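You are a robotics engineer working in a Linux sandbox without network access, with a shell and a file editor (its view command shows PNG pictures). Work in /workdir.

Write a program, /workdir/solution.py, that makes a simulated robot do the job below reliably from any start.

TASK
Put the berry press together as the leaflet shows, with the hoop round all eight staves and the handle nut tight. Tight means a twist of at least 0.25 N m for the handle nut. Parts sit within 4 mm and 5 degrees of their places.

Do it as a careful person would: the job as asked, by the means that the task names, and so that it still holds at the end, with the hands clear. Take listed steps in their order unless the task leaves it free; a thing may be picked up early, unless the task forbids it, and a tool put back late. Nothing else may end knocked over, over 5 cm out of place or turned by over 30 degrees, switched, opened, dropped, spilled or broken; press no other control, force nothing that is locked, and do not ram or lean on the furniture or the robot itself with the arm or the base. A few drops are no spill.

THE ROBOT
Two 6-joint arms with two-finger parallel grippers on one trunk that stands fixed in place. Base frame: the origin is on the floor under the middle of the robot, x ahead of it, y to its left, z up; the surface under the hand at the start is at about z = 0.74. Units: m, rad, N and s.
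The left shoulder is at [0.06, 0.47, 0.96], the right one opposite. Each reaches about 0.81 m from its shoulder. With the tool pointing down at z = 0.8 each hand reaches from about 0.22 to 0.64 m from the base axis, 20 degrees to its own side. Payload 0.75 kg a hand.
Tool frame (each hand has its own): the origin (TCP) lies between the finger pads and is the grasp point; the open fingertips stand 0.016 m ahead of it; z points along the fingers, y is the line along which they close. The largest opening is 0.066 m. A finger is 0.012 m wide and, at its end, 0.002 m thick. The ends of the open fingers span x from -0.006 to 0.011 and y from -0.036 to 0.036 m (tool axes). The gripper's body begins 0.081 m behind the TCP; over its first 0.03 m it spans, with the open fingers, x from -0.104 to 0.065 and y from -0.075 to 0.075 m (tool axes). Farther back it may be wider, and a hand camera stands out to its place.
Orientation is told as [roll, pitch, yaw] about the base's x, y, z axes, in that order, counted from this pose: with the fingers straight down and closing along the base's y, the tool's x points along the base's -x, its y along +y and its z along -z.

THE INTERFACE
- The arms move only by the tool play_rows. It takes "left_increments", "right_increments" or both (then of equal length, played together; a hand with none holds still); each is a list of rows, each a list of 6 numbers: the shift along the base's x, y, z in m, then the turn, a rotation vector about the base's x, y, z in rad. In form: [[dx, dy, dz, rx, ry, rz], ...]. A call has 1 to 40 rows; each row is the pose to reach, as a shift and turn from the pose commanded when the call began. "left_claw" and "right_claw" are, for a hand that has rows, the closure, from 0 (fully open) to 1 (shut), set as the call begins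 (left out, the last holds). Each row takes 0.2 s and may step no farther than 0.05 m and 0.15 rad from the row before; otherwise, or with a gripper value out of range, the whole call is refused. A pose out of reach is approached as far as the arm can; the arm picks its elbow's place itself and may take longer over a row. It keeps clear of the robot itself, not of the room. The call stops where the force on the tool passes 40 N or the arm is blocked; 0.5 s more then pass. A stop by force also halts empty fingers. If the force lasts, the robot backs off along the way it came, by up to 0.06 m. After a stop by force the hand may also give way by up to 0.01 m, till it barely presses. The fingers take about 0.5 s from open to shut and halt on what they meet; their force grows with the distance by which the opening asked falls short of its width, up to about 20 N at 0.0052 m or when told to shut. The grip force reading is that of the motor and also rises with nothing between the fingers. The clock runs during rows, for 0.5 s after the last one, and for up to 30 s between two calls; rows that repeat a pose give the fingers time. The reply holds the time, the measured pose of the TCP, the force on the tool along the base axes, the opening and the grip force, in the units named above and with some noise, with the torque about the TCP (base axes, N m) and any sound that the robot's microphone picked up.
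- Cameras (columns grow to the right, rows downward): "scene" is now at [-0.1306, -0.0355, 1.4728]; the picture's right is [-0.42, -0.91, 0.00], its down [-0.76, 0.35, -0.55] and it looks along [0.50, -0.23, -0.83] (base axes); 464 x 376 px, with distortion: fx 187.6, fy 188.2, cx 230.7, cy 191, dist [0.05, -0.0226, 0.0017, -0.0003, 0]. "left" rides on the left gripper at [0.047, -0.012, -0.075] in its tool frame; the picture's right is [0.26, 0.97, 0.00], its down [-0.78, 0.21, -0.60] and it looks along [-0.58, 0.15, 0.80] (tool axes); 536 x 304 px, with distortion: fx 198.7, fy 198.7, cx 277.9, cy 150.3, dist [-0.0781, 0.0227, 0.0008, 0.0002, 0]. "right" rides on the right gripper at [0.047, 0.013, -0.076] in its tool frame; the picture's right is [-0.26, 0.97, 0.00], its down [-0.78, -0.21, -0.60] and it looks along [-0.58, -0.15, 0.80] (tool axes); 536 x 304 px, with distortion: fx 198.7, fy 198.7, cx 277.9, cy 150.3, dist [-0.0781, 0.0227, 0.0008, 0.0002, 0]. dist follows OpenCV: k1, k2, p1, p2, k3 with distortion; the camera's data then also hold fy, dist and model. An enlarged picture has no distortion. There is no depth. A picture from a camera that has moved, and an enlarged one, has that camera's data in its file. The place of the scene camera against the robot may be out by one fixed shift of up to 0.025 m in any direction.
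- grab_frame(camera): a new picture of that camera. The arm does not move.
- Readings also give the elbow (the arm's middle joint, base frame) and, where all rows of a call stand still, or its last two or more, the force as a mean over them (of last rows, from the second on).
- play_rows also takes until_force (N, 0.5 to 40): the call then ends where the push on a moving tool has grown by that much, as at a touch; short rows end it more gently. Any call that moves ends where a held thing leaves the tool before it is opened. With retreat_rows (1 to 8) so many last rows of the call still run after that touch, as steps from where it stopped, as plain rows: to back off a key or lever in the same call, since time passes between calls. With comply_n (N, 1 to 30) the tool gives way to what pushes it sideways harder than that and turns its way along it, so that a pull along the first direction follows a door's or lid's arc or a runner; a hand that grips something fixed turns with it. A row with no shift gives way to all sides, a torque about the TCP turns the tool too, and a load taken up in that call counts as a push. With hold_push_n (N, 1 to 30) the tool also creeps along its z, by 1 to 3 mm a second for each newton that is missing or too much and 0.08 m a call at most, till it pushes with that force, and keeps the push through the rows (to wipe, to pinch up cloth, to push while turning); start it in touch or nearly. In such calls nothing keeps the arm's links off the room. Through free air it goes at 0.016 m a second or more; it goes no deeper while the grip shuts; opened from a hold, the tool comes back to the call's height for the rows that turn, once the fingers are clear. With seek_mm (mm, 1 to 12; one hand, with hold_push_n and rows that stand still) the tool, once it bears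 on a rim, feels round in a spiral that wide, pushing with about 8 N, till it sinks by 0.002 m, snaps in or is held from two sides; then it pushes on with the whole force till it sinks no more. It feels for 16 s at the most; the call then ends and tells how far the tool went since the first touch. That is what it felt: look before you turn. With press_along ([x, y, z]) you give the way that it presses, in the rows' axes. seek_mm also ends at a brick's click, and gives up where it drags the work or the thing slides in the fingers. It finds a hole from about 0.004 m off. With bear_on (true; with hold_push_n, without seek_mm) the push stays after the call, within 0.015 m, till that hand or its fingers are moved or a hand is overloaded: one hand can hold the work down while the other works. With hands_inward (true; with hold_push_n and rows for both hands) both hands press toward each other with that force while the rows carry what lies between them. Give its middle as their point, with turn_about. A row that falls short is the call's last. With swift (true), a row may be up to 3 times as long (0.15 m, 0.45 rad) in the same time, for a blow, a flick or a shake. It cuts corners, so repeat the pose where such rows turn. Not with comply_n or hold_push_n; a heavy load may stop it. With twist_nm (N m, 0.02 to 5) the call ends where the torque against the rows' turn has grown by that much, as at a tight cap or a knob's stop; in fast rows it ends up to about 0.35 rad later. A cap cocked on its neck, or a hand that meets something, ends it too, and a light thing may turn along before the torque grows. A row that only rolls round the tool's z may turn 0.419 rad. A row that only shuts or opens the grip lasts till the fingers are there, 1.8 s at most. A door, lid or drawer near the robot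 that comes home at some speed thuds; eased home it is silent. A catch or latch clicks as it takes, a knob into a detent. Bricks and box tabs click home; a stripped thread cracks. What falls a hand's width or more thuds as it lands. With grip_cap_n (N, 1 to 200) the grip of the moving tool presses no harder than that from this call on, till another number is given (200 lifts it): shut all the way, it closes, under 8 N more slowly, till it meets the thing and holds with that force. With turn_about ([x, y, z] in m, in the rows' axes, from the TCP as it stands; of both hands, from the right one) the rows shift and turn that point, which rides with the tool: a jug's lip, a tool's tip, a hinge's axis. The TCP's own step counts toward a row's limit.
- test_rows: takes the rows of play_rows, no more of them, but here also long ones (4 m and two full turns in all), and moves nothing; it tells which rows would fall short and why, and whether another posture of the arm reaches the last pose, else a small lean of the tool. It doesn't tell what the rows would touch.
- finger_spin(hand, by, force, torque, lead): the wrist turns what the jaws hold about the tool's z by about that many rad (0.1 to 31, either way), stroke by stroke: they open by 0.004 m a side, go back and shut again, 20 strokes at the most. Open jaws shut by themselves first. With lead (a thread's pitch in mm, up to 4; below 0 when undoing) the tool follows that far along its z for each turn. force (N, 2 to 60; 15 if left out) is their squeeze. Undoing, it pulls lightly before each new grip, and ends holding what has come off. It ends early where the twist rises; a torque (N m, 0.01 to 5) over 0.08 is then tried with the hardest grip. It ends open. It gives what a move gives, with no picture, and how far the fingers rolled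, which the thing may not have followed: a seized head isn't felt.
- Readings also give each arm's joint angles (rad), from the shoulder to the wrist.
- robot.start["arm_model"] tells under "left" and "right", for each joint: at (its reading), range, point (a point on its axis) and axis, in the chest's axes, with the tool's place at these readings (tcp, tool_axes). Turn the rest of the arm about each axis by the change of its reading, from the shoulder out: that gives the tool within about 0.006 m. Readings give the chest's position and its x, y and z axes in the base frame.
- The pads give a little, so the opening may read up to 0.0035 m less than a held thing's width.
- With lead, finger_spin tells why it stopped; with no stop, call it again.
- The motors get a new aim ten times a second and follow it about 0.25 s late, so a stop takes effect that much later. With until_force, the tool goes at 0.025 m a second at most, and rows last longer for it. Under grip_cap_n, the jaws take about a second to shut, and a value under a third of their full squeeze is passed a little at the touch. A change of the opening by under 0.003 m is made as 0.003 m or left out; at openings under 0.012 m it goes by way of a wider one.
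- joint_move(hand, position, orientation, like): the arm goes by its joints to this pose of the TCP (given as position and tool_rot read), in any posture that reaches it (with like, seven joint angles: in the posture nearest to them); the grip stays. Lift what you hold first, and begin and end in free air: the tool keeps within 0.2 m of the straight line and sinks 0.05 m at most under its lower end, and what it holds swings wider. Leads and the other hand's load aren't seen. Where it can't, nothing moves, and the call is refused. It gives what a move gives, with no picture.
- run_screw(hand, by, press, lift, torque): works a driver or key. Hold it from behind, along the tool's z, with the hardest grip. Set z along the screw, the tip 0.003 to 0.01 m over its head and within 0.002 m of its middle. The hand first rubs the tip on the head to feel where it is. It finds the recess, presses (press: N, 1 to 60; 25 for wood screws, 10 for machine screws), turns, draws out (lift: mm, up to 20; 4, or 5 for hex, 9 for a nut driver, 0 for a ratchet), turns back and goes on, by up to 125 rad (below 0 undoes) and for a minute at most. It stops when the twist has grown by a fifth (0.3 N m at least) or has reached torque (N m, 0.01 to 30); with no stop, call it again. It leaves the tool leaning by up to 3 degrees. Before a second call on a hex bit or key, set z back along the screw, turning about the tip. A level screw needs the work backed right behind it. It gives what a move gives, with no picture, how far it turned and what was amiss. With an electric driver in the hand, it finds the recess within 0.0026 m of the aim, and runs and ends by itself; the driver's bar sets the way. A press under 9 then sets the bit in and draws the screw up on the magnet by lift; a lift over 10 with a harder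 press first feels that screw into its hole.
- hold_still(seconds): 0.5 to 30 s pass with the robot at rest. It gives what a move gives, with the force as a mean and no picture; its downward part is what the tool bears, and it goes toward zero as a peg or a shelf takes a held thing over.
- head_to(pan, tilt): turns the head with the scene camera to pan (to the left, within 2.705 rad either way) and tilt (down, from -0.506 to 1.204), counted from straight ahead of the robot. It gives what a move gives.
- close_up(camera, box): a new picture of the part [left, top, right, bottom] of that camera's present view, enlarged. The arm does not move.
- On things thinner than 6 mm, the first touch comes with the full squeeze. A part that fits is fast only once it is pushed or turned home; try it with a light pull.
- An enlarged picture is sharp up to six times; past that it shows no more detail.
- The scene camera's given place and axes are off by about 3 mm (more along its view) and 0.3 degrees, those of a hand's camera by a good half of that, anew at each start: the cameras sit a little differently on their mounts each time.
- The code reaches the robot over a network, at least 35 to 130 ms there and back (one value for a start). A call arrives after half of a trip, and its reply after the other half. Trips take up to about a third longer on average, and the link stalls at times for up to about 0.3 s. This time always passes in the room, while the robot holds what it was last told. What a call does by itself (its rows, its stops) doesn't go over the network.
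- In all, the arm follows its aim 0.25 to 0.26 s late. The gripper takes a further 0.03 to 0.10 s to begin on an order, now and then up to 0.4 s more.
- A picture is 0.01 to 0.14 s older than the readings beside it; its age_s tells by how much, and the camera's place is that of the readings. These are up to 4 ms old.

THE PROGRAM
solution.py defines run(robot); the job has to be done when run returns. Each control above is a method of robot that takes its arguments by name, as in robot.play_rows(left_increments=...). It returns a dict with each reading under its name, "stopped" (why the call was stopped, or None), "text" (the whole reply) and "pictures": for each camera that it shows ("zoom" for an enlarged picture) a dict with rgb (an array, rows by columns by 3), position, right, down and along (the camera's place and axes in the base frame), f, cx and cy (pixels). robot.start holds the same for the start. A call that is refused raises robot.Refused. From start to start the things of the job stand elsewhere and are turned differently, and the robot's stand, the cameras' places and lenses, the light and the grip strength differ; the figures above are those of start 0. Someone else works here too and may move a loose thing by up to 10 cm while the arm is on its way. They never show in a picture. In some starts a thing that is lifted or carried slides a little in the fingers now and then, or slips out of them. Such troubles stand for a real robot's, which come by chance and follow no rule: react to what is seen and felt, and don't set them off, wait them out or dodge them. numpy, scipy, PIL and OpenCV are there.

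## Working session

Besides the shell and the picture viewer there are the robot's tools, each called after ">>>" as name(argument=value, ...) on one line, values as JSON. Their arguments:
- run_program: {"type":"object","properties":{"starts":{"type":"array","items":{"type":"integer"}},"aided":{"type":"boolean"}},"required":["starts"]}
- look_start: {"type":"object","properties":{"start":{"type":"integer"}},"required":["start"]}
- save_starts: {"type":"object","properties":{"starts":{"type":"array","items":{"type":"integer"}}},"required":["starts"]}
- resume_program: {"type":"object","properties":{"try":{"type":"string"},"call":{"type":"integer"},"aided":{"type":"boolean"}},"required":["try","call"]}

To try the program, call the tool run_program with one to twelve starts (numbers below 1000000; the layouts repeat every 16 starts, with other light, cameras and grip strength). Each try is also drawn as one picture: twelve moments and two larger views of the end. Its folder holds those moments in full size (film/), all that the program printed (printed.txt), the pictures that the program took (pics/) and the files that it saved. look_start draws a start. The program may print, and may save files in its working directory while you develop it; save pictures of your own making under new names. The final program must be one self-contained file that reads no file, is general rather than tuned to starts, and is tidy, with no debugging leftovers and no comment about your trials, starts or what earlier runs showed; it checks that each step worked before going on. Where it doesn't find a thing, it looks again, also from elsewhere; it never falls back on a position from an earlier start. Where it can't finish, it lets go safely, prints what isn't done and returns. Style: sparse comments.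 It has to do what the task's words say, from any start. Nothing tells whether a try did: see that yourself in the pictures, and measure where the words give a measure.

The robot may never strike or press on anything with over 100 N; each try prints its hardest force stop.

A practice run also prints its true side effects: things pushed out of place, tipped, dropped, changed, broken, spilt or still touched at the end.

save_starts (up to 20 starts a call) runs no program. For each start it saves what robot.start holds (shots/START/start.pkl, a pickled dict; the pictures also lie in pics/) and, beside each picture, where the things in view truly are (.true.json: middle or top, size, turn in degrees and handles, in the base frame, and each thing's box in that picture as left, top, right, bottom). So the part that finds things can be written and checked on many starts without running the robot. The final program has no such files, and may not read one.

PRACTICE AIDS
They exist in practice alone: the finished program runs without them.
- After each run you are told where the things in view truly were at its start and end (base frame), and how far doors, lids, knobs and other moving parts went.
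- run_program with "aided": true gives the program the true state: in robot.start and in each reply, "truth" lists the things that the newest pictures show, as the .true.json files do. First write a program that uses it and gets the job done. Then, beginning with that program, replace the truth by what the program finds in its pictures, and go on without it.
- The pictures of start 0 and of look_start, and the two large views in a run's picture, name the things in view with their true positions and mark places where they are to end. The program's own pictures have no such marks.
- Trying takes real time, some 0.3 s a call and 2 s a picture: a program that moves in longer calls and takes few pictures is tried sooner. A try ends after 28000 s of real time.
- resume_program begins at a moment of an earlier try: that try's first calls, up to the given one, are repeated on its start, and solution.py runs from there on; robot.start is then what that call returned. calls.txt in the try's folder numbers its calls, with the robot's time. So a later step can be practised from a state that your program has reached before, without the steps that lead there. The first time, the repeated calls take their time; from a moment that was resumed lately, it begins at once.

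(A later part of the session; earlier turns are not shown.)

```bash
cd /workdir; cat src/g_job.py
```

```text
# ---------------------------------------------------------------- the job

FLOOR, POCKET_TOP, NUT_HOME, SCREW_TOP = 35.5, 55, 193.5, 210
ASKEW = 3  # degrees: the hoop's sides then cross the corners of the staves' shoulders and have more to rest on
TABLE_FRONT = 0.235  # from the screw to the table's near edge
PITCH, KNOBS = 2 * MM, np.array([40.5, 0, 14.3]) * MM
TIGHT = 0.85  # N m as read at the wrist, whose friction accounts for up to half of it
STACK = [(SLEEVE, 70), (DISC, 28), (SPACER, 18), (SPACER, 18), (HEAD, 16), (RING, 8)]
ROUND_SEARCH = [(0, 0), (0, 0), (3, 0), (-3, 0), (0, 3), (0, -3), (4, 4), (-4, 4), (-4, -4), (4, -4)]
SEARCH = {STAVE: [(0, 0), (0, 2), (0, -2), (2, 0), (-2, 0), (0, 4), (0, -4), (2, 2), (-2, -2), (2, -2), (-2, 2), (0, 0)]}
SETTLES = {NUT: 2.5, DISC: 5, STAVE: 8}  # mm above its seat from which a part may be let go
SLIPS = sorted(itertools.product((0, 5.5, -4, 11), (0, 5, -5, 11, -11, 18, -18, 27, -27)), key=np.linalg.norm)
ELBOW_ROOM = Kind("room for a hand", Shape([drum(90, 0, 1)], step=0.05))


def leaflet_steps(base):
    """The leaflet's steps, each a kind and its seats."""

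    def seat(z, mouth, top, yaw=0, out=0):
        return Site(base @ spin(Z, yaw * DEG) @ pose(np.array([out, 0, z]) * MM), mouth=(mouth - z) * MM, entry=(top + 20 - z) * MM)

    levels = FLOOR + np.cumsum([0] + [height for _, height in STACK[:-1]])
    stack = [(kind, [seat(z, SCREW_TOP, SCREW_TOP)]) for (kind, _), z in zip(STACK, levels)]
    staves = [(STAVE, [seat(FLOOR, POCKET_TOP, POCKET_TOP, yaw, 58) for yaw in yaws]) for yaws in ((90, 45, 0, 315), (135, 180, 225, 270))]
    hoop = (HOOP, [seat(FLOOR + 80, FLOOR + 100, SCREW_TOP, 90 + ASKEW)])
    return stack[:1] + staves + [hoop] + stack[1:] + [(NUT, [seat(SCREW_TOP - 4, SCREW_TOP, SCREW_TOP)])]


class Job:
    def __init__(self, robot):
        self.robot, self.head = robot, Head(robot)
        self.hands = [Hand(robot, name) for name in ("left", "right")]
        self.press, self.fixed, self.loose, self.placed = [], [], [], []
        self.area, self.steps, self.doubts, self.setbacks = np.zeros((0, 2)), [], [], []
        self.early_moves, self.twists, self.tight = 6, 0, False

    @property
    def things(self):
        return self.press + self.fixed + self.placed + self.loose

    @property
    def limbs(self):
        return [limb for hand in self.hands for limb in hand.limbs]

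    # ------------------------------------------------------------ moving

    def travel(self, hand, goal, opening=None):
        self.park(*(other for other in self.hands if other is not hand))
        self.drive(hand, goal, opening)

    def drive(self, hand, goal, opening=None):
        carried = hand_points(max(hand.gap, opening or 0))
        if hand.held:
            carried = np.vstack([carried, apply(hand.held.T, hand.held.kind.shape.points[::2])])
        hand.follow(route(hand, hand.q, goal, carried, Terrain(self.things)), opening)

    def park(self, *hands):
        for hand in hands:
            if np.abs(hand.q - hand.park).max() > 0.1:
                self.drive(hand, hand.park)

    # ------------------------------------------------------------ looking

    def get_bearings(self):
        """Finds the base, the leaflet and the parts, then has each hand look at the base from all round."""
        self.park(*self.hands)
        for _ in range(3):
            view = self.head.overview(self.limbs)
            seen = find_base(view)
            if seen is not None:
                break
        else:
            raise Trouble("the press's base is not to be seen")
        base = pose(np.r_[seen[:2, 3], TABLE], rot(Z * heading(seen)))
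        self.head.correction = base @ inv(seen)
        view.T = self.head.correction @ view.T
        self.press = press_at(base)
        self.fixed = [thing for thing in [find_leaflet(view, base)] if thing]
        self.note(discover(view, (RACK, PEG) + PARTS, self.things))
        self.calibration = Calibration(self.hands, base)
        for hand in self.hands:
            self.calibrate(hand)
        self.press = press_at(self.calibration.base)
        self.steps = leaflet_steps(self.calibration.base)
        self.search()

    def calibrate(self, hand):
        base = self.press[0]
        options = lookouts(hand, base.centre + Z * 0.03, (0.22, 0.45), Terrain(self.things), TABLE + 0.2)
        visited, good = [hand.q], 0
        while good < 7:
            if len(visited) > 14 or not len(options):
                raise Trouble(f"the {hand.name} hand cannot make out the base")
            apart = norm((options[:, None] - np.array(visited)) * [2, 2, 1.5, 1.2, 1.2, 0.7]).min(1)
            visited.append(options[(apart * np.exp(-0.08 * norm(options - hand.q))).argmax()])
            self.travel(hand, visited[-1])
            hand.grip(0.066)
            view = hand.look(corners_of(self.press), 20 if good else 60)
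            fit, start = sight_base(view, base.T, self.loose if good > 2 else [])
            if fit and fit.support > 0.68 and fit.seen > 200:
                self.calibration.add(hand, view, fit, start)
                good += 1

    def note(self, found):
        edge = self.press[0].T[0, 3] - TABLE_FRONT
        self.fixed += [t for t in found if t.kind not in PARTS]
        self.loose += [t for t in found if t.kind in PARTS and t.centre[0] > edge]
        corners = corners_of(self.loose + self.press)[:, :2]
        self.area = np.vstack([self.area, corners, corners * [0, 1] + [edge + 0.03, 0]])

    def surplus(self, kind):
        return sum(t.kind is kind for t in self.things) - kind.count

    def lacking(self):
        return [kind for kind in PARTS if self.surplus(kind) < 0]

    def sighted(self, view, thing, reaches):
        return settle(view, thing, [t for t in self.things if t is not thing], reaches, prior([6, 6, 2], [0.5, 0.5, 10]))

    def refit(self, view, thing, reaches):
        """Updates a loose thing from a view that bears it out; gives what the view shows."""
        seen = self.sighted(view, thing, reaches)
        if seen.score > 0.55 and seen.shown > 0.3:
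            thing.T, thing.rise = seen.T, seen.rise
        return seen

    def survey(self):
        """Forgets the loose parts that are no longer where they were or are too many, and finds the lacking ones anew."""
        self.park(*self.hands)
        view, scores = self.head.overview(self.limbs), {}
        for thing in list(self.loose):
            seen = self.sighted(view, thing, (3, 2, 1.3, 0.8))
            scores[thing] = seen.score
            if seen.shown > 0.4 and (seen.score < 0.55 or norm(offset(seen.T, thing.T) * [1, 1, 1, 0, 0, 0.03]) > 6 * MM):
                self.loose.remove(thing)
        for thing in sorted(self.loose, key=scores.get):
            if self.surplus(thing.kind) > 0:
                self.loose.remove(thing)
        self.note(discover(view, self.lacking(), self.things))
        self.search()

    def search(self):
        """Looks over the table with the hands' cameras until all parts are known."""
        for y, x in itertools.product((0.3, 0.05, -0.2, -0.5, -0.8), (0.33, 0.58)):
            if not self.lacking():
                return
            hand, target = self.hands[y < 0], np.array([x, y, TABLE])
            options = lookouts(hand, target, (0.3, 0.45), Terrain(self.things), TABLE + 0.22)
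            if len(options):
                steep = (hand.tool_at(options) @ hand.mount)[:, 2, 3] - 0.03 * norm(options - hand.q)
                self.travel(hand, options[steep.argmax()], 0.066)
                self.note(discover(hand.look(target + drum(0.2, 0, 0.08)), self.lacking(), self.things))

    def sight_press(self, view, others=()):
        """The correction that takes the press to where a view has it."""
        belief = prior(1.2, 0.3, view.T, self.press[0].centre)
        fit = Fit([view], self.press + self.placed, belief, (3, 2, 1.3, 0.8), others=self.loose + list(others))
        return fit.motion if fit.support > 0.5 and fit.seen > 40 else np.eye(4)

    def local_fix(self, hand):
        return self.sight_press(hand.look(corners_of(self.press)), [hand.load] if hand.held else [])

    def scene_of_press(self, others=()):
        view = self.head.look(corners_of(self.press + list(others)), self.limbs)
        view.T = inv(self.sight_press(view, others)) @ view.T
        return view

    def see_load(self, hand, *views):
        """Sees how the part lies in the fingers, allowing for a slip only where the pictures demand it."""
        views = [hand.look(corners_of([hand.load]), 18), *views]
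        load, pads = hand.load, hand.tool @ pose(TIP / 2)
        down = pads[:3, 1] * pads[2, 1] - Z

        def fitted(T, reaches, shift, turn):
            belief = prior([shift, 0.7, shift], [0.6, turn, 0.8], pads, apply(T, load.kind.shape.centre)[0])
            fit = Fit(views, [Thing(load.kind, T)], belief, reaches, others=self.press + self.placed)
            return (fit.support * fit.seen + 4) / (fit.seen + 8) * (fit.seen > 0), fit.motion @ T, fit.seen

        support, T, seen = fitted(load.T, (2.5, 1.5, 1, 0.8), 1.2, 0.8)
        needed = support + np.clip(9 / (seen + 1), 0.06, 0.2)
        for drop, turn in SLIPS:
            if support > (0.87 if abs(drop) + abs(turn) < 7 else 0.8):
                break
            slipped = fitted(pose(down * drop * MM) @ pads @ spin(Y, turn * DEG) @ inv(pads) @ load.T, (4, 2.5, 1.5, 1, 0.8), 2, 3)
            if slipped[0] > needed:
                needed, (support, T, _) = slipped[0] + 0.01, slipped
        if support > 0.45:
            hand.held.T = inv(hand.tool) @ T
        return support

    def check_load(self, hand, *views):
        name = hand.held.kind.name
        if hand.gap < EMPTY:
            raise Trouble(f"the {name} slipped out of the fingers")
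        if not hand.grasp.fits(hand.gap) or self.see_load(hand, *views) <= 0.45:
            raise Trouble(f"the {name} does not lie in the fingers as it should")

    def look_at_work(self, hand):
        """Checks the load over the press from two sides; gives the correction of the press's place for this hand."""
        local, view = self.local_fix(hand), self.scene_of_press([hand.load])
        view.T = local @ view.T
        self.check_load(hand, view)
        return local

    def sits(self, view, thing):
        """Whether a view leaves room for the belief that a fitted part is in its seat."""
        others = [t for t in self.press + self.placed if t is not thing]
        fit = Fit([view], [thing], prior(1.5, 2), (3, 2, 1.3, 0.8), others=others)
        least = 0.13 if thing.kind is SPACER else 0.4  # dark wood shows faintly against the shaded disc
        return fit.seen < 12 or fit.support > least and norm(fit.x[:3]) < 5 * MM

    def check_fitted(self, hand):
        """Sees that the part just let go has stayed in its seat."""
        thing, view = self.placed[-1], hand.look(corners_of(self.press + self.placed))
        view.T = inv(self.sight_press(view)) @ view.T
        if not self.sits(view, thing):
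            self.park(hand)
            if not self.sits(self.scene_of_press(), thing):
                self.placed.pop()
                raise Trouble(f"the {thing.kind.name} did not stay in its seat")

    # ------------------------------------------------------------ picking and placing

    def pick(self, move):
        hand, grasp, thing, skew = move.arm, move.grasp, move.source.thing, move.source.skew
        turn = spin(Z, skew * DEG) @ move.turn
        on_part = turn @ grasp.T

        def opening():
            costs = room_to_take(hand, thing.T @ on_part, grasp, skew, Terrain([t for t in self.things if t is not thing]))
            if np.isinf(costs).all():
                raise Trouble(f"there is no room for the fingers at the {thing.kind.name}")
            return grasp.wide(skew, list(SPARE)[costs.argmin()])

        self.travel(hand, hand.joints(backed(thing.T @ on_part, BACK[-1])), opening())
        hand.servo(backed(thing.T @ on_part, BACK[-1]), within=(3, 3, 3))
        view = hand.look(np.vstack([corners_of([thing]), thing.centre + circle(0.07, 0, 8)]))
        if self.refit(view, thing, (7, 5, 3, 2, 1.3, 0.8)).score < 0.55:
            self.loose.remove(thing)
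            self.note(discover(view, PARTS, self.things))
            raise Trouble(f"the {thing.kind.name} is not where it was")
        for other in self.loose:
            if other is not thing and norm(other.centre - thing.centre) < 0.15:
                self.refit(view, other, (4, 2.5, 1.5, 1))
        near = backed(raised(thing.T, thing.rise) @ on_part, 0.025)
        hand.slide(near, opening=opening())
        hand.servo(near, within=(1.5, 1.5, 3))
        if self.refit(hand.look(corners_of([thing])), thing, (3, 2, 1.3, 0.8)).score < 0.3:
            raise Trouble(f"the {thing.kind.name} has been moved")
        T = raised(thing.T, thing.rise)
        hand.take(raised(T @ on_part, -grasp.sink), grasp)
        self.loose.remove(thing)
        hand.held = Thing(thing.kind, grasp.closed_on(inv(hand.tool) @ T @ turn))
        hand.slide(raised(hand.tool, move.source.entry))
        self.check_load(hand)

    def best_turn(self, hand, sites):
        """Of the poses that the load may have at these sites, the easiest one to give it as it lies in the fingers."""
        places = np.array([site.T for site in sites])[:, None] @ spin(Z, SYMMETRY.get(hand.held.kind, ROUND))
        tools, terrain = raised(places @ inv(hand.held.T), 3 * MM), terrain_at(sites[0], hand.held.kind, self.things)
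        costs = reach_cost(hand, tools, sites[0].entry, 0.12) + [[site.cost] for site in sites]
        best, least = None, np.inf
        for k in zip(*np.unravel_index(np.argsort(costs, axis=None), costs.shape)):
            if costs[k] >= least:
                break
            if (cost := costs[k] + room_cost(hand, tools[k], hand.grasp.loose, terrain, 0.5)) < least:
                best, least = k, cost
        if best is None:
            raise Trouble(f"the {hand.held.kind.name} cannot be set down as it is held")
        return sites[best[0]], places[best]

    def carry(self, hand, site):
        """Brings the load over a site; gives the pose it is to have there, and that pose as this hand has it."""
        for _ in range(4):
            place, held = self.best_turn(hand, [site])[1], hand.held.T
            self.travel(hand, hand.joints(raised(place @ inv(held), site.entry)))
            if site.rest is None:
                local = self.look_at_work(hand)
            else:
                local = np.eye(4)
                self.check_load(hand)
            if norm(offset(hand.held.T, held)[3:]) < 4 * DEG:
                return place, local @ place
        raise Trouble(f"the {hand.held.kind.name} keeps turning in the fingers")

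    def put_down(self, hand, site):
        aim = self.carry(hand, site)[1] @ inv(hand.held.T)
        hand.slide(raised(aim, 0.011))
        hand.servo(raised(aim, 0.009), hand.foot, (2, 2, 2))
< truncated lines 292-329 >
...return False
        return True

    def put_on_hoop(self, hand, site):
        """Lowers the hoop squarely over the staves' tongues; lets it go once it is seen to lie centred on their narrow shoulders."""
        def sighted_seat():
            """A mean of the sightings since the hoop last moved in the fingers, in which the later ones count more."""
            aims.append(self.look_at_work(hand) @ seat @ inv(hand.held.T))
            apart = offset(np.array(aims) @ hand.held.T, aims[-1] @ hand.held.T)
            alike = norm(apart * [1, 1, 0.7, 0.07, 0.07, 0.07]) < 2.5 * MM
            return nudged(aims[-1] @ hand.held.T, np.average(apart, 0, alike * 1.7 ** np.arange(len(aims))))

        square = spin(Z, -ASKEW * DEG)
        for _ in range(4):
            seat, seen = self.carry(hand, site)
            aims = [seen @ inv(hand.held.T)]
            hand.slide(raised(seen @ square @ inv(hand.held.T), site.mouth + 0.012))
            aim = sighted_seat() @ square @ inv(hand.held.T)
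            hand.servo(raised(aim, site.mouth + 0.004), hand.foot, (0.7, 0.7, 1.8))
            hand.slide(raised(aim, site.mouth - 0.003), 0.015)
            past_tongue = pose(seat[:3, 0] * 2 * MM) @ aim
            hand.servo(raised(past_tongue, site.mouth - 0.005), hand.foot, (0.8, 0.8, 1.5))
            if hand.feel(raised(past_tongue, 0.006), hand.foot, 7, 0.012, 1) < 3 * MM:
                seen = sighted_seat()
                for lenience in 1 + (np.arange(6) / 7) ** 2:
                    down, seen = hand.ease_down(seen @ inv(hand.held.T)), sighted_seat()
                    miss = offset(hand.load.T, seen)
                    if down and max(norm(miss[:2]) / (1.1 * MM), abs(miss[2] - MM) / (2.2 * MM), norm(miss[3:]) / (1.8 * DEG)) < lenience:
                        hand.let_go(hand.grasp.width + 6 * MM)
                        return Thing(HOOP, seat)
            hand.slide(raised(aim, site.entry))
        raise Trouble("the hoop does not go over the staves")

    # ------------------------------------------------------------ the nut

    def find_nut(self):
        """The nut's pose on the screw, and how far it still has to go down."""
        self.park(*self.hands)
        self.placed = [t for t in self.placed if t.kind is not NUT]
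        home = raised(self.press[0].T, NUT_HOME * MM)
        view, tries = self.scene_of_press([Thing(NUT, raised(home, 6 * MM))]), []
        for height, yaw in itertools.product((1, 6, 11), ROUND[:12]):
            T = raised(home, height * MM) @ spin(Z, yaw)
            fit = Fit([view], [Thing(NUT, T)], prior([0.4, 0.4, 5], [0.3, 0.3, 10]), (4, 2.5, 1.5, 1, 0.7), others=self.press + self.placed)
            tries.append((fit.support, fit.motion @ T))
        support, T = max(tries, key=lambda t: t[0])
        if support < 0.45:
            raise Trouble("the handle nut is not to be seen on the screw")
        gap = (T - home)[2, 3]
        self.placed.append(Thing(NUT, pose(home[:3, 3] + Z * gap, rot(Z * heading(T)))))
        return self.placed[-1].T, gap

    def crank(self, nut, angle):
        """Runs the nut down by pushing one of its knobs round with the shut fingertips."""
        turned = np.r_[np.arange(0, angle + 75 * DEG, 10 * DEG), angle + 75 * DEG, angle + 55 * DEG]
        tips = (nut @ spin(Z, np.pi / 2 - turned) @ np.r_[KNOBS, 1])[:, :3] - np.outer(turned / (2 * np.pi) * PITCH, Z)
        terrain, options = Terrain(self.fixed), []
        for hand, lean, flip in itertools.product(self.hands, LEANS, (1, -1)):
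            inward = unit((hand.shoulder - nut[:3, 3]) * [1, 1, 0])
            tools = pose(tips) @ backed(Grasp(0, np.cross(Z, inward), 0 * X, inward, lean, flip).T, -0.009)
            lap = tools[:36:3]
            options.append(((reach_cost(hand, lap, 0.04) + room_cost(hand, lap, 0, terrain)).max() + lean / 30, hand, tools))
        cost, hand, tools = min(options, key=lambda option: option[0])
        if not np.isfinite(cost):
            raise Trouble("the handle is out of reach")
        self.travel(hand, hand.joints(raised(tools[0], 0.045)), 0)
        hand.servo(raised(tools[0], 0.025), within=(2, 2, 3))
        hand.approach(tools[0])
        hand.follow(hand.joints(tools[1:]))
        hand.slide(raised(hand.tool, 0.04))

    def twist(self, nut):
        """Turns the nut by its hub as far as one grip allows; tells whether it came tight."""
        turned = np.arange(57) * 6 * DEG
        helix = pose(np.outer(-turned / (2 * np.pi) * PITCH, Z)) @ spin(Z, -turned)
        terrain, options = Terrain(self.fixed), []
        for hand, grasp, half in itertools.product(self.hands, GRASPS[NUT], HALF):
            tools = nut @ spin(Z, half) @ helix @ grasp.T
            costs = reach_cost(hand, tools, 0.0)
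            smooth = np.r_[True, np.abs(np.diff(hand.joints(tools), axis=0)).max(1) < 0.3]
            n = np.cumprod(smooth & (costs < 9)).sum()
            # The jaws may slide round the hub until they meet the handle's bar.
            sure = (n - 1) * 6 * DEG - (np.arctan2(grasp.T[1, 1], grasp.T[0, 1]) % np.pi - 40 * DEG)
            if sure > 15 * DEG and np.isfinite(room_cost(hand, tools[:n:4], grasp.wide(), terrain)).all():
                cost = costs[:n].mean() + grasp.cost - 2.5 * np.log(sure) + 1.5 * self.doubts.count((hand, grasp))
                options.append((cost, hand, grasp, tools[:n]))
        if not options:
            self.crank(nut, 30 * DEG)
            return False
        _, hand, grasp, tools = min(options, key=lambda option: option[0])
        self.doubts.append((hand, grasp))
        self.travel(hand, hand.joints(backed(tools[0], BACK[-1])), grasp.wide())
        hand.slide(backed(tools[0], 0.025))
        tools = self.local_fix(hand) @ tools
        hand.servo(backed(tools[0], 0.025), within=(1.5, 1.5, 3))
        hand.take(tools[0], grasp)
        path, torque, gingerly = hand.joints(tools @ inv(tools[0]) @ hand.tool)[1:], 0.0, False
        while len(path) and torque < TIGHT:
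            if gingerly:
                hand.play(path[:1], pressing=True)
                path = path[1:]
            else:
                gingerly = hand.play(path[:12], twist_nm=0.3)
                path = path[norm(path - hand.q).argmin() + 1 if gingerly else 12:]
            torque = hand.reply[hand.name + "_torque"][2]
            gingerly = gingerly or torque > 0.35
        hand.let_go()
        return torque >= TIGHT

    def tighten(self):
        self.twists += 1
        nut, gap = self.find_nut()
        if gap > 1.5 * MM:
            self.crank(nut, (gap - 0.3 * MM) / PITCH * 2 * np.pi)
        else:
            self.tight = self.twist(nut)

    # ------------------------------------------------------------ deciding

    def difficulty(self, kind, sites, things):
        return plan(self.hands, kind, sites, sites, things)[0] / 2

    def built_before(self, kind):
        """The parts still to be fitted that may stand on the press by the time one of this kind has its turn."""
        last = max(k for k, step in enumerate(self.steps) if step[0] is kind)
        return [Thing(k, seat.T) for k, seats in self.steps[:last + (kind is STAVE)] for seat in seats]

    def seats_for(self, kind):
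        """The seats to fill next: the hardest one first, where its neighbours would get in the way."""
        seats = next(seats for k, seats in self.steps if k is kind and seats)
        if kind is NUT:
            return [Site(seats[0].T @ turn, mouth=seats[0].mouth, entry=seats[0].entry) for turn in spin(Z, ROUND[:12])]
        if len(seats) > 1:
            built = self.press + self.placed
            costs = [self.difficulty(kind, [seat], built + [Thing(kind, s.T) for s in seats if s is not seat]) for seat in seats]
            if max(costs) > 2.5:
                return [seats[np.argmax(costs)]]
        return list(seats)

    def best_move(self, candidates, seats, things):
        kind, sources = candidates[0].kind, [site for thing in candidates for site in sites_of(thing)]
        cost, move = plan(self.hands, kind, sources, seats, things, doubts=self.doubts)
        if cost > REGRASP + 1.5:
            spots = free_spots(kind, {0} | {t.rest for t in candidates if t.rest}, things, self.area, self.hands)
            cost, move = plan(self.hands, kind, sources, seats, things, spots, doubts=self.doubts)
        return cost, move

    def aside(self, thing, avoid=()):
        """A move to a spot from which the thing can be fetched when its turn comes."""
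        kind = thing.kind
        later = self.built_before(kind) + [Thing(ELBOW_ROOM, pose(t.centre * [1, 1, 0] + Z * TABLE)) for t in avoid]
        spots = free_spots(kind, {0, thing.rest or 0}, self.things + later, self.area, self.hands)
        if spots and any(k is kind and seats for k, seats in self.steps):
            seats = [Site(seat.T, entry=seat.entry) for k, seats in self.steps if k is kind for seat in seats] if kind is STAVE else self.seats_for(kind)
            return plan(self.hands, kind, sites_of(thing), seats, self.things, spots, later, self.doubts)[1]

    def clearing_move(self, candidates):
        """A move that takes away a part that keeps the hands from one of these."""
        def freed(pair):
            return self.difficulty(pair[0].kind, sites_of(pair[0]), [t for t in self.things if t is not pair[1]]), norm(pair[0].centre - pair[1].centre)

        pairs = [(t, o) for t in candidates for o in self.loose if o is not t and norm(o.centre - t.centre) < 0.2]
        for thing, other in sorted(pairs, key=freed)[:4]:
            move = self.aside(other, [thing])
            if move:
                return move

    def early_move(self):
        """A move that fetches a part now, if the press would later bar the way to it or all but do so."""
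        for thing in self.loose:
            sites, fixed = sites_of(thing), self.press + self.fixed + self.placed
            closer = pose(unit((thing.centre - self.press[0].centre) * [1, 1, 0]) * 5 * MM)
            later = self.difficulty(thing.kind, sites, fixed + [Thing(t.kind, closer @ t.T) for t in self.built_before(thing.kind)])
            if later > 6 and self.difficulty(thing.kind, sites, fixed) < later - 3:
                move = self.aside(thing) or self.clearing_move([thing])
                if move:
                    return move

    def next_move(self, kind):
        candidates, seats = [t for t in self.loose if t.kind is kind], self.seats_for(kind)
        if not candidates:
            raise Trouble(f"no {kind.name} is to be seen")
        if kind is HEAD and all(t.rest for t in candidates):
            spots = free_spots(kind, [0], self.things, self.area, self.hands)
            seats = on_edge(sorted(spots, key=lambda spot: norm(spot.T[:3, 3] - candidates[0].centre))[:12], 28 * MM)
        cost, move = self.best_move(candidates, seats, self.things)
        if cost > 16:
            clear = [t for t in self.things if t not in self.loose]
            if self.best_move(candidates, seats, clear)[0] < cost - 4:
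                move = self.clearing_move(candidates) or move
        if move is None:
            raise Trouble(f"no {kind.name} is within reach")
        return move

    # ------------------------------------------------------------ going on

    def advance(self):
        """Makes the next move of the leaflet's first step that is not yet done."""
        if any(t.kind is NUT for t in self.loose):
            self.steps[-1] = leaflet_steps(self.press[0].T)[-1]
        kind, seats = next((step for step in self.steps if step[1]), (None, None))
        if kind is None:
            return self.tighten()
        move = self.early_move() if kind is STAVE and self.early_moves else None
        self.early_moves = self.early_moves - 1 if move else self.early_moves * (kind is not STAVE)
        move = move or self.next_move(kind)
        self.doubts.append((move.arm, move.grasp))
        self.pick(move)
        if move.target.rest is not None:
            self.put_down(move.arm, move.target)
        else:
            self.placed.append((self.put_on_hoop if kind is HOOP else self.insert)(move.arm, move.target))
            self.check_fitted(move.arm)
            seats.remove(move.target if move.target in seats else seats[0])
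            self.setbacks.clear()
        self.doubts.pop()

    def put_back(self, hand):
        """Sets the load down on a free spot by feel; just as it hangs, if it cannot be given a way to rest."""
        kind, hanging = hand.held.kind, pose(R=DOWN) @ hand.held.T
        spots = free_spots(kind, range(len(kind.rests)), self.things, self.area, [hand])
        if not spots:
            raise Trouble("there is no room on the table")
        height = TABLE + max(TIP[2], -apply(hanging, kind.shape.corners)[:, 2].min())
        spots += [Site(pose([*spot.T[:2, 3], height]) @ spin(Z, yaw) @ hanging, 0, cost=8) for yaw, spot in enumerate(spots)]
        for spot in spots:
            spot.cost += 1.5 * spot.rest + 4 * norm(spot.T[:3, 3] - self.press[0].centre)
        spot, place = self.best_turn(hand, spots)
        self.travel(hand, hand.joints(raised(place @ inv(hand.held.T), 0.04)))
        hand.lower(place @ inv(hand.held.T), 0.012, 5)
        self.leave(hand, spot)

    def free_hands(self):
        reply = self.robot.hold_still(seconds=0.5)
        for hand in self.hands:
            hand.read(reply)
            if hand.held and hand.gap > EMPTY:
                self.put_back(hand)
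            elif np.abs(hand.q - hand.park).max() > 0.1:
                hand.held = None
                hand.withdraw()
        self.park(*self.hands)

    def hoop_holds(self):
        """The hoop only rests on the staves, so the later steps may have shaken it off."""
        return all(self.sits(self.scene_of_press(), t) for t in self.placed if t.kind is HOOP)

    def undone(self):
        if not self.steps:
            return ["nothing has been fitted"]
        return [f"{len(seats)} x {kind.name} not fitted" for kind, seats in self.steps if seats] + ["the handle nut is not tight"] * (not self.tight)


def run(robot):
    job, tidy = Job(robot), True
    for _ in range(90):
        if job.tight or job.twists > 15 or len(job.setbacks) > 9:
            break
        try:
            if not tidy:
                job.free_hands()
                if job.steps:
                    job.survey()
                tidy = True
            job.advance() if job.steps else job.get_bearings()
        except Exception as setback:
            job.setbacks.append(setback)
            tidy = False
    undone = job.undone()
    try:
        job.free_hands()
        undone += ["the hoop has left its seat"] * (not job.hoop_holds())
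    except Exception as setback:
        undone.append(f"the hands could not be taken clear ({setback})")
    if undone:
        print(f"Not done: {'; '.join(undone)}." + "".join(f" Last setback: {s}." for s in job.setbacks[-1:]))
    else:
        print("The press is together and its handle nut is tight.")
```

```bash
cd /workdir; head -5 runs/052_start126/calls.txt; grep -n "" runs/052_start126/calls.txt | awk 'NR>540 && NR<900' | cut -c1-150 | awk '{printf "%s\n",$0}' | head -30; ls runs/052_start126/pics | tail -5; ls runs/052_start126/pics | wc -l; cat src/f_hand.py
```

```text
1 1.1 s head_to
2 1.3 s grab_frame
3 4.5 s play_rows
4 7.6 s play_rows
5 7.8 s close_up
541:541 704.0 s play_rows
542:542 705.2 s hold_still
543:543 705.4 s close_up
544:544 706.7 s play_rows
545:545 708.7 s play_rows
546:546 709.9 s hold_still
547:547 710.1 s close_up
548:548 715.3 s play_rows
549:549 719.0 s play_rows
550:550 719.9 s play_rows
551:551 720.7 s play_rows
552:552 721.9 s hold_still
553:553 722.1 s close_up
554:554 723.3 s hold_still
555:555 724.6 s play_rows
556:556 726.2 s play_rows
557:557 730.3 s play_rows
558:558 730.4 s close_up
559:559 730.6 s close_up
560:560 730.7 s close_up
561:561 730.9 s close_up
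562:562 731.1 s close_up
563:563 731.2 s close_up
564:564 731.4 s close_up
565:565 731.5 s close_up
566:566 731.7 s close_up
567:567 731.8 s close_up
568:568 731.9 s close_up
569:569 732.1 s close_up
570:570 732.2 s close_up
992_zoom.png
995_zoom.json
995_zoom.png
998_zoom.json
998_zoom.png
794


# ---------------------------------------------------------------- the hands and their cameras

EMPTY = 2 * MM


def camera_pose(picture):
    axes = np.array([picture[k] for k in ("right", "down", "along")]).T
    return pose(picture["position"], Rotation.from_matrix(axes).as_matrix())


def pixels_of(lens, T, points):
    local = apply(inv(T), points)
    return local[:, :2] / local[:, 2:].clip(0.01) * lens["f"] + [lens["cx"], lens["cy"]]


def close_up(robot, camera, pixels, margin):
    size = np.array(robot.start["pictures"][camera]["rgb"].shape[1::-1])
    low, high = (pixels.min(0) - margin).clip(0, size), (pixels.max(0) + margin).clip(0, size)
    half = size / 2 * np.clip(((high - low) / size).max(), 1 / 6, 1)
    middle = ((low + high) / 2).clip(half, size - half)
    return robot.close_up(camera=camera, box=np.r_[middle - half, middle + half].clip(0).tolist())["pictures"]["zoom"]


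def corners_of(things):
    return np.vstack([apply(t.T, t.kind.shape.corners) for t in things])


class Hand(Arm):
    def __init__(self, robot, name):
        super().__init__(name)
        self.robot, self.lens = robot, robot.start["pictures"][name]
        self.slack, self.tint, self.held, self.grasp = np.zeros(6), None, None, None
        self.read(robot.start)
        self.given_mount = self.mount = inv(self.forward(self.q)) @ camera_pose(self.lens)

    def read(self, reply):
        turn = Rotation.from_euler("xyz", reply[self.name + "_tool_rot"]).as_matrix()
        self.q = self.inverse(pose(reply[self.name + "_position"], turn @ DOWN))
        self.gap, self.reply, self.settled = reply[self.name + "_finger_gap"], reply, False

    @property
    def tool(self):
        return self.tool_at(self.q)

    @property
    def load(self):
        return Thing(self.held.kind, self.tool @ self.held.T)

    @property
    def foot(self):
        return self.held.T[:3, 3]

    @property
    def fingers(self):
        return [Thing(kind, self.tool @ pose(Y * side * self.gap / 2)) for kind, side in zip(FINGERS, (1, -1))]

    @property
    def limbs(self):
        return self.fingers + [Thing(GRIPPER, self.tool), Thing(FOREARM, pose(self.shift) @ self.links(self.q + self.bias)[0])]

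    def play(self, path, opening=None, pressing=False, midway=False, **options):
        """Follows postures, one a row, aiming past them by the joints' play; tells why it stopped, if it did.

        While pressing, what the arm falls short by is kept as a push; the next plain move takes it back."""
        start, aims = self.q, [self.q + self.slack]
        slack = self.slack if pressing else self.slack.clip(-1.3 * PLAY, 1.3 * PLAY)
        for before, goal in itertools.pairwise([start, *path]):
            slack = slack + np.clip(3 * (goal - before), np.minimum(0, -0.9 * PLAY - slack), np.maximum(0, 0.9 * PLAY - slack))
            for n in itertools.count(2):
                T = self.forward(between := np.linspace(aims[-1], goal + slack, n))
                if (norm(offset(T[1:], T[:-1]).reshape(-1, 2, 3)) < [0.048, 0.145]).all():
                    break
            aims += list(between[1:])
        if len(aims) > 41 or np.min(path, axis=0)[2] < min(0.33, start[2] - 0.01):
            raise Trouble(f"the {self.name} arm cannot reach there")
        if opening is not None:
            options[self.name + "_claw"] = float(np.clip(1 - opening / 0.066, 0, 1))
        rows = offset(self.forward(np.array(aims[1:])), self.forward(aims[0]))
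        self.read(self.robot.play_rows(**{self.name + "_increments": rows.tolist()}, **options))
        moved = self.q - start
        if self.reply["stopped"]:
            self.slack = self.slack * ("until_force" in options)
        elif not midway and np.abs(path[-1] - start).max() > (0.15 if pressing else 0.06):
            self.slack = slack
        elif pressing or midway:
            self.slack = aims[-1] - self.q
        else:
            self.slack = np.clip(aims[-1] - self.q, -1.3 * PLAY, 1.3 * PLAY)
            self.slack += 0.6 * ramp(np.abs(moved), 0.0015, 0.006) * (np.sign(moved) * PLAY - self.slack)
        return self.reply["stopped"]

    def follow(self, path, opening=None):
        parts = np.array_split(np.vstack([path, path[-1:]]), len(path) // 28 + 1)
        for part in parts:
            if self.play(part, opening, midway=part is not parts[-1]):
                raise Trouble(f"the {self.name} arm was stopped on its way: {self.reply['stopped']}")
            if norm(offset(self.tool, self.tool_at(part[-1]))[:3]) > 0.04:
                raise Trouble(f"the {self.name} arm fell short")

    def slide(self, T, speed=0.05, **options):
        """Moves the tool in a straight line."""
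        step = offset(T, self.tool)
        n = min(30, int(max(norm(step[:3]) / speed / 0.2, norm(step[3:]) / 0.1)) + 1)
        return self.play(self.joints(nudged(self.tool, np.outer(np.arange(1, n + 1) / n, step))), **options)

    def miss(self, T, point):
        return (apply(self.tool, point) - apply(T, point))[0]

    def servo(self, T, point=TIP, within=(0.7, 0.7, 1.0)):
        """Corrects the tool until a point that rides with it lies within so many mm of its place, asking less with each try."""
        for lenience in 1 + (np.arange(10) / 5) ** 2:
            if max(norm(self.miss(T, point) / within) / MM, norm(offset(self.tool, T)[3:]) / (0.9 * DEG)) < lenience or self.play([self.joints(T)]):
                return

    def approach(self, T):
        """Covers the last stretch to a pose in short steps, unless the fingers are held back twice running."""
        way, held_back = unit(-self.miss(T, TIP)), 0
        while (left := -self.miss(T, TIP) @ way) > 3 * MM:
            rest = max(0, left - 8 * MM)
            stopped = self.slide(pose(-way * rest) @ T, pressing=True)
            held_back = (held_back + left - rest) * (-self.miss(T, TIP) @ way > left - 1.5 * MM)
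            if stopped or held_back > 12 * MM:
                raise Trouble("the fingers met something on their way")

    def feel(self, T, point, force, speed=0.025, patience=2):
        """Goes toward a pose until it is there or is held back; tells how far the point still has to go."""
        way = unit(-self.miss(T, point))

        def left():
            return -self.miss(T, point) @ way

        def gives():
            """A short plain push, which takes up the joints' friction: that would pass for a touch."""
            before = left()
            self.slide(pose(-way * max(0, before - 3 * MM)) @ T, pressing=True)
            return before - left() > 1.3 * MM

        gives()
        for _ in range(25):
            before = left()
            if before < 2 * MM or not self.slide(T, speed, until_force=force, pressing=True) and left() < 3 * MM:
                break
            if before - left() < 4 * MM < left() + 2 * MM and not any(gives() for _ in range(patience)):
                break
        return left()

    def grip(self, opening):
        self.play([self.q] * 3, opening)

    def take(self, T, grasp):
        self.approach(T)
        self.servo(T, within=(1, 1, 1.2))
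        self.grip(0)
        if not grasp.fits(self.gap):
            raise Trouble("the fingers missed their grip")
        self.grasp = grasp

    def lower(self, aim, beyond, force):
        """Lowers the load until it bears on something; tells how far above its aim it is."""
        self.feel(raised(aim, -beyond), self.foot, force)
        return self.miss(aim, self.foot)[2]

    def ease_down(self, aim):
        """Sets the load on its seat from just above, starting over rather than dragging it; tells whether it got there."""
        for lenience in 1 + (np.arange(11) / 14) ** 2:
            self.servo(raised(aim, 4.5 * MM), self.foot, (0.7, 0.7, 1.5))
            for height, enough in ((1.5, 0.3), (0, 0.5), (-0.6, 1.3), (-1, 3.5)):
                self.slide(raised(aim, height * MM))
                miss = self.miss(aim, self.foot) / MM
                if miss[2] < max(2.5, enough) and norm(miss[:2]) > 0.7 * lenience:
                    break
                if miss[2] < enough:
                    return True
        return False

    def let_go(self, opening=None):
        thing, self.held = self.held and self.load, None
        self.grip(opening or self.grasp.loose)
        self.slide(backed(self.tool, BACK[-1]))
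        return thing

    def withdraw(self):
        """Loosens the fingers and backs them away from whatever they are near."""
        self.grip(min(0.066, self.gap + 6 * MM))
        for away in (backed(self.tool, 0.04), raised(self.tool, 0.04)):
            if np.isfinite(self.strain(self.joints(away), 0.15)):
                return self.slide(away)

    def look(self, points, margin=14):
        if not self.settled:
            self.read(self.robot.hold_still(seconds=0.5))
            self.settled = True
        picture = close_up(self.robot, self.name, pixels_of(self.lens, self.tool @ self.mount, points), margin)
        view = View(picture["rgb"], self.tool @ self.mount, picture["f"], (picture["cx"], picture["cy"]), self.fingers, self.tint)
        self.tint = view.tint if self.tint is None else self.tint
        return view


class Head:
    """The scene camera, turned to the table."""

    def __init__(self, robot):
        robot.head_to(pan=-0.2, tilt=0.92)
        self.robot, self.lens = robot, robot.grab_frame(camera="scene")["pictures"]["scene"]
        self.correction, self.tint = np.eye(4), None

    def overview(self, blockers):
        grid = np.mgrid[ZONE[0, 0]:ZONE[1, 0]:20j, ZONE[0, 1]:ZONE[1, 1]:40j, TABLE:TABLE + 0.06:2j].reshape(3, -1).T
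        pixels = pixels_of(self.lens, camera_pose(self.lens), grid)
        tile = np.array(self.lens["rgb"].shape[1::-1]) / 5.9
        cells, counts = np.unique((pixels - pixels.min(0)) // tile, axis=0, return_counts=True)
        boxes = [pixels] + [pixels.min(0) + tile * [cell, cell + 1] for cell in cells[counts > 12]]
        pictures = [close_up(self.robot, "scene", corners, 4) for corners in boxes]
        rgb, f, centre = mosaic(pictures)
        view = View(rgb, self.correction @ camera_pose(pictures[0]), f, centre, blockers)
        self.tint = view.tint
        return view

    def look(self, points, blockers, margin=6):
        picture = close_up(self.robot, "scene", pixels_of(self.lens, self.correction @ camera_pose(self.lens), points), margin)
        return View(picture["rgb"], self.correction @ camera_pose(picture), picture["f"], (picture["cx"], picture["cy"]), blockers, self.tint)


class Calibration:
    """Finds the arms' joint errors, the cameras' mounts and the scene's shift from sightings of the base."""

    SPREAD = np.r_[np.array([20, 20, 8]) * MM, 0.5 * DEG, np.tile(np.r_[[2.5 * DEG] * 6, [1.5 * MM] * 3, [0.2 * DEG] * 3], 2)]

    def __init__(self, hands, base):
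        self.hands, self.surveyed, self.x = hands, base, np.zeros(len(self.SPREAD))
        self.sightings = {hand: [] for hand in hands}

    def add(self, hand, view, fit, base):
        noise = inv(fit.info + prior(50, 10)) + inv(prior(0.4, 0.12, view.T, fit.pivot))
        middle = inv(base) @ pose(fit.pivot)
        self.sightings[hand].append((hand.q, inv(view.T) @ fit.motion @ pose(fit.pivot), middle, np.linalg.cholesky(inv(noise)).T))
        self.x = least_squares(self.misfit, self.x, loss="soft_l1", f_scale=2.5, max_nfev=12).x
        self.misfit(self.x)

    def misfit(self, x):
        errors = x * self.SPREAD
        self.base, misfits = self.surveyed @ spin(Z, errors[3]), [x]
        for hand, own in zip(self.hands, errors[4:].reshape(2, 12)):
            hand.shift, hand.bias, hand.mount = errors[:3], own[:6], nudged(hand.given_mount, own[6:])
            if self.sightings[hand]:
                q, seen, middle, weight = map(np.array, zip(*self.sightings[hand]))
                misfits.append((weight @ offset(hand.tool_at(q) @ hand.mount @ seen, self.base @ middle)[..., None]).ravel())
        return np.concatenate(misfits)


def sight_base(view, base, others):
    """Fits the base in a view whose own pose may be far out; gives the fit and the pose it started from."""
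    red = cv2.morphologyEx((view.colour("red") > 0.5).astype(np.uint8), cv2.MORPH_CLOSE, np.ones((5, 5)))
    labels = cv2.connectedComponents(red)[1]
    if not labels.any():
        return None, base
    patch = ndimage.binary_fill_holes(labels == np.bincount(labels[labels > 0]).argmax())
    tries, random = [], np.random.default_rng(0)
    for k in range(12):
        T = base @ pose(R=rot(random.normal(0, [2.5, 2.5, 4]) * DEG * (k > 0)))
        for _ in range(3 * (k != 1)):
            shown = view.mask([Thing(BASE, T)]) > view.mask(view.blockers + others)
            if shown.any():
                middle = T[:3, 3] + Z * 0.04
                pixel = view.project(middle) + (np.argwhere(patch).mean(0) - np.argwhere(shown).mean(0))[::-1]
                depth = view.f / view.scale(middle) * np.clip(shown.sum() / patch.sum(), 0.8, 1.25) ** 0.5
                T = pose(apply(view.T, np.r_[(pixel - view.centre) / view.f, 1] * depth)[0] - middle) @ T
        for reaches in ((7, 5, 3.5, 2.5, 1.5), (3, 2, 1.3, 0.8)):
            start, fit = T, Fit([view], press_at(T), prior(10, 4), reaches, others=others)
            T = fit.motion @ T
        tries.append((fit, start))
        if fit.support > 0.8:
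            break
    return max(tries, key=lambda t: t[0].support)


def lookouts(hand, target, distances, terrain, floor):
    """Postures from which a hand's camera has a point in clear view."""
    random = np.random.default_rng(0)
    n, to = 1500, target - hand.shoulder
    R = (spin(Z, np.arctan2(to[1], to[0]) + random.uniform(-1.2, 1.2, n)) @ spin(Y, random.uniform(-1.2, 0.2, n))
         @ pose(R=DOWN) @ spin(Z, random.uniform(-2.5, 2.5, n)))
    ahead = hand.mount[:3, 3] + np.outer(random.uniform(*distances, n), unit(np.array([-0.3, -5 * hand.mount[1, 3], 1])))
    q = hand.joints(pose(target) @ R @ pose(-ahead))
    q = q[hand.strain(q) < 1.5]
    points = hand.body(q, hand_points(0.066)[::3])
    roomy = np.min([terrain.clearance(points + shift * 0.03) for shift in (X, Y, -Y)], axis=0) >= 20
    return q[roomy & (points[..., 2].min(1) > floor)]
```

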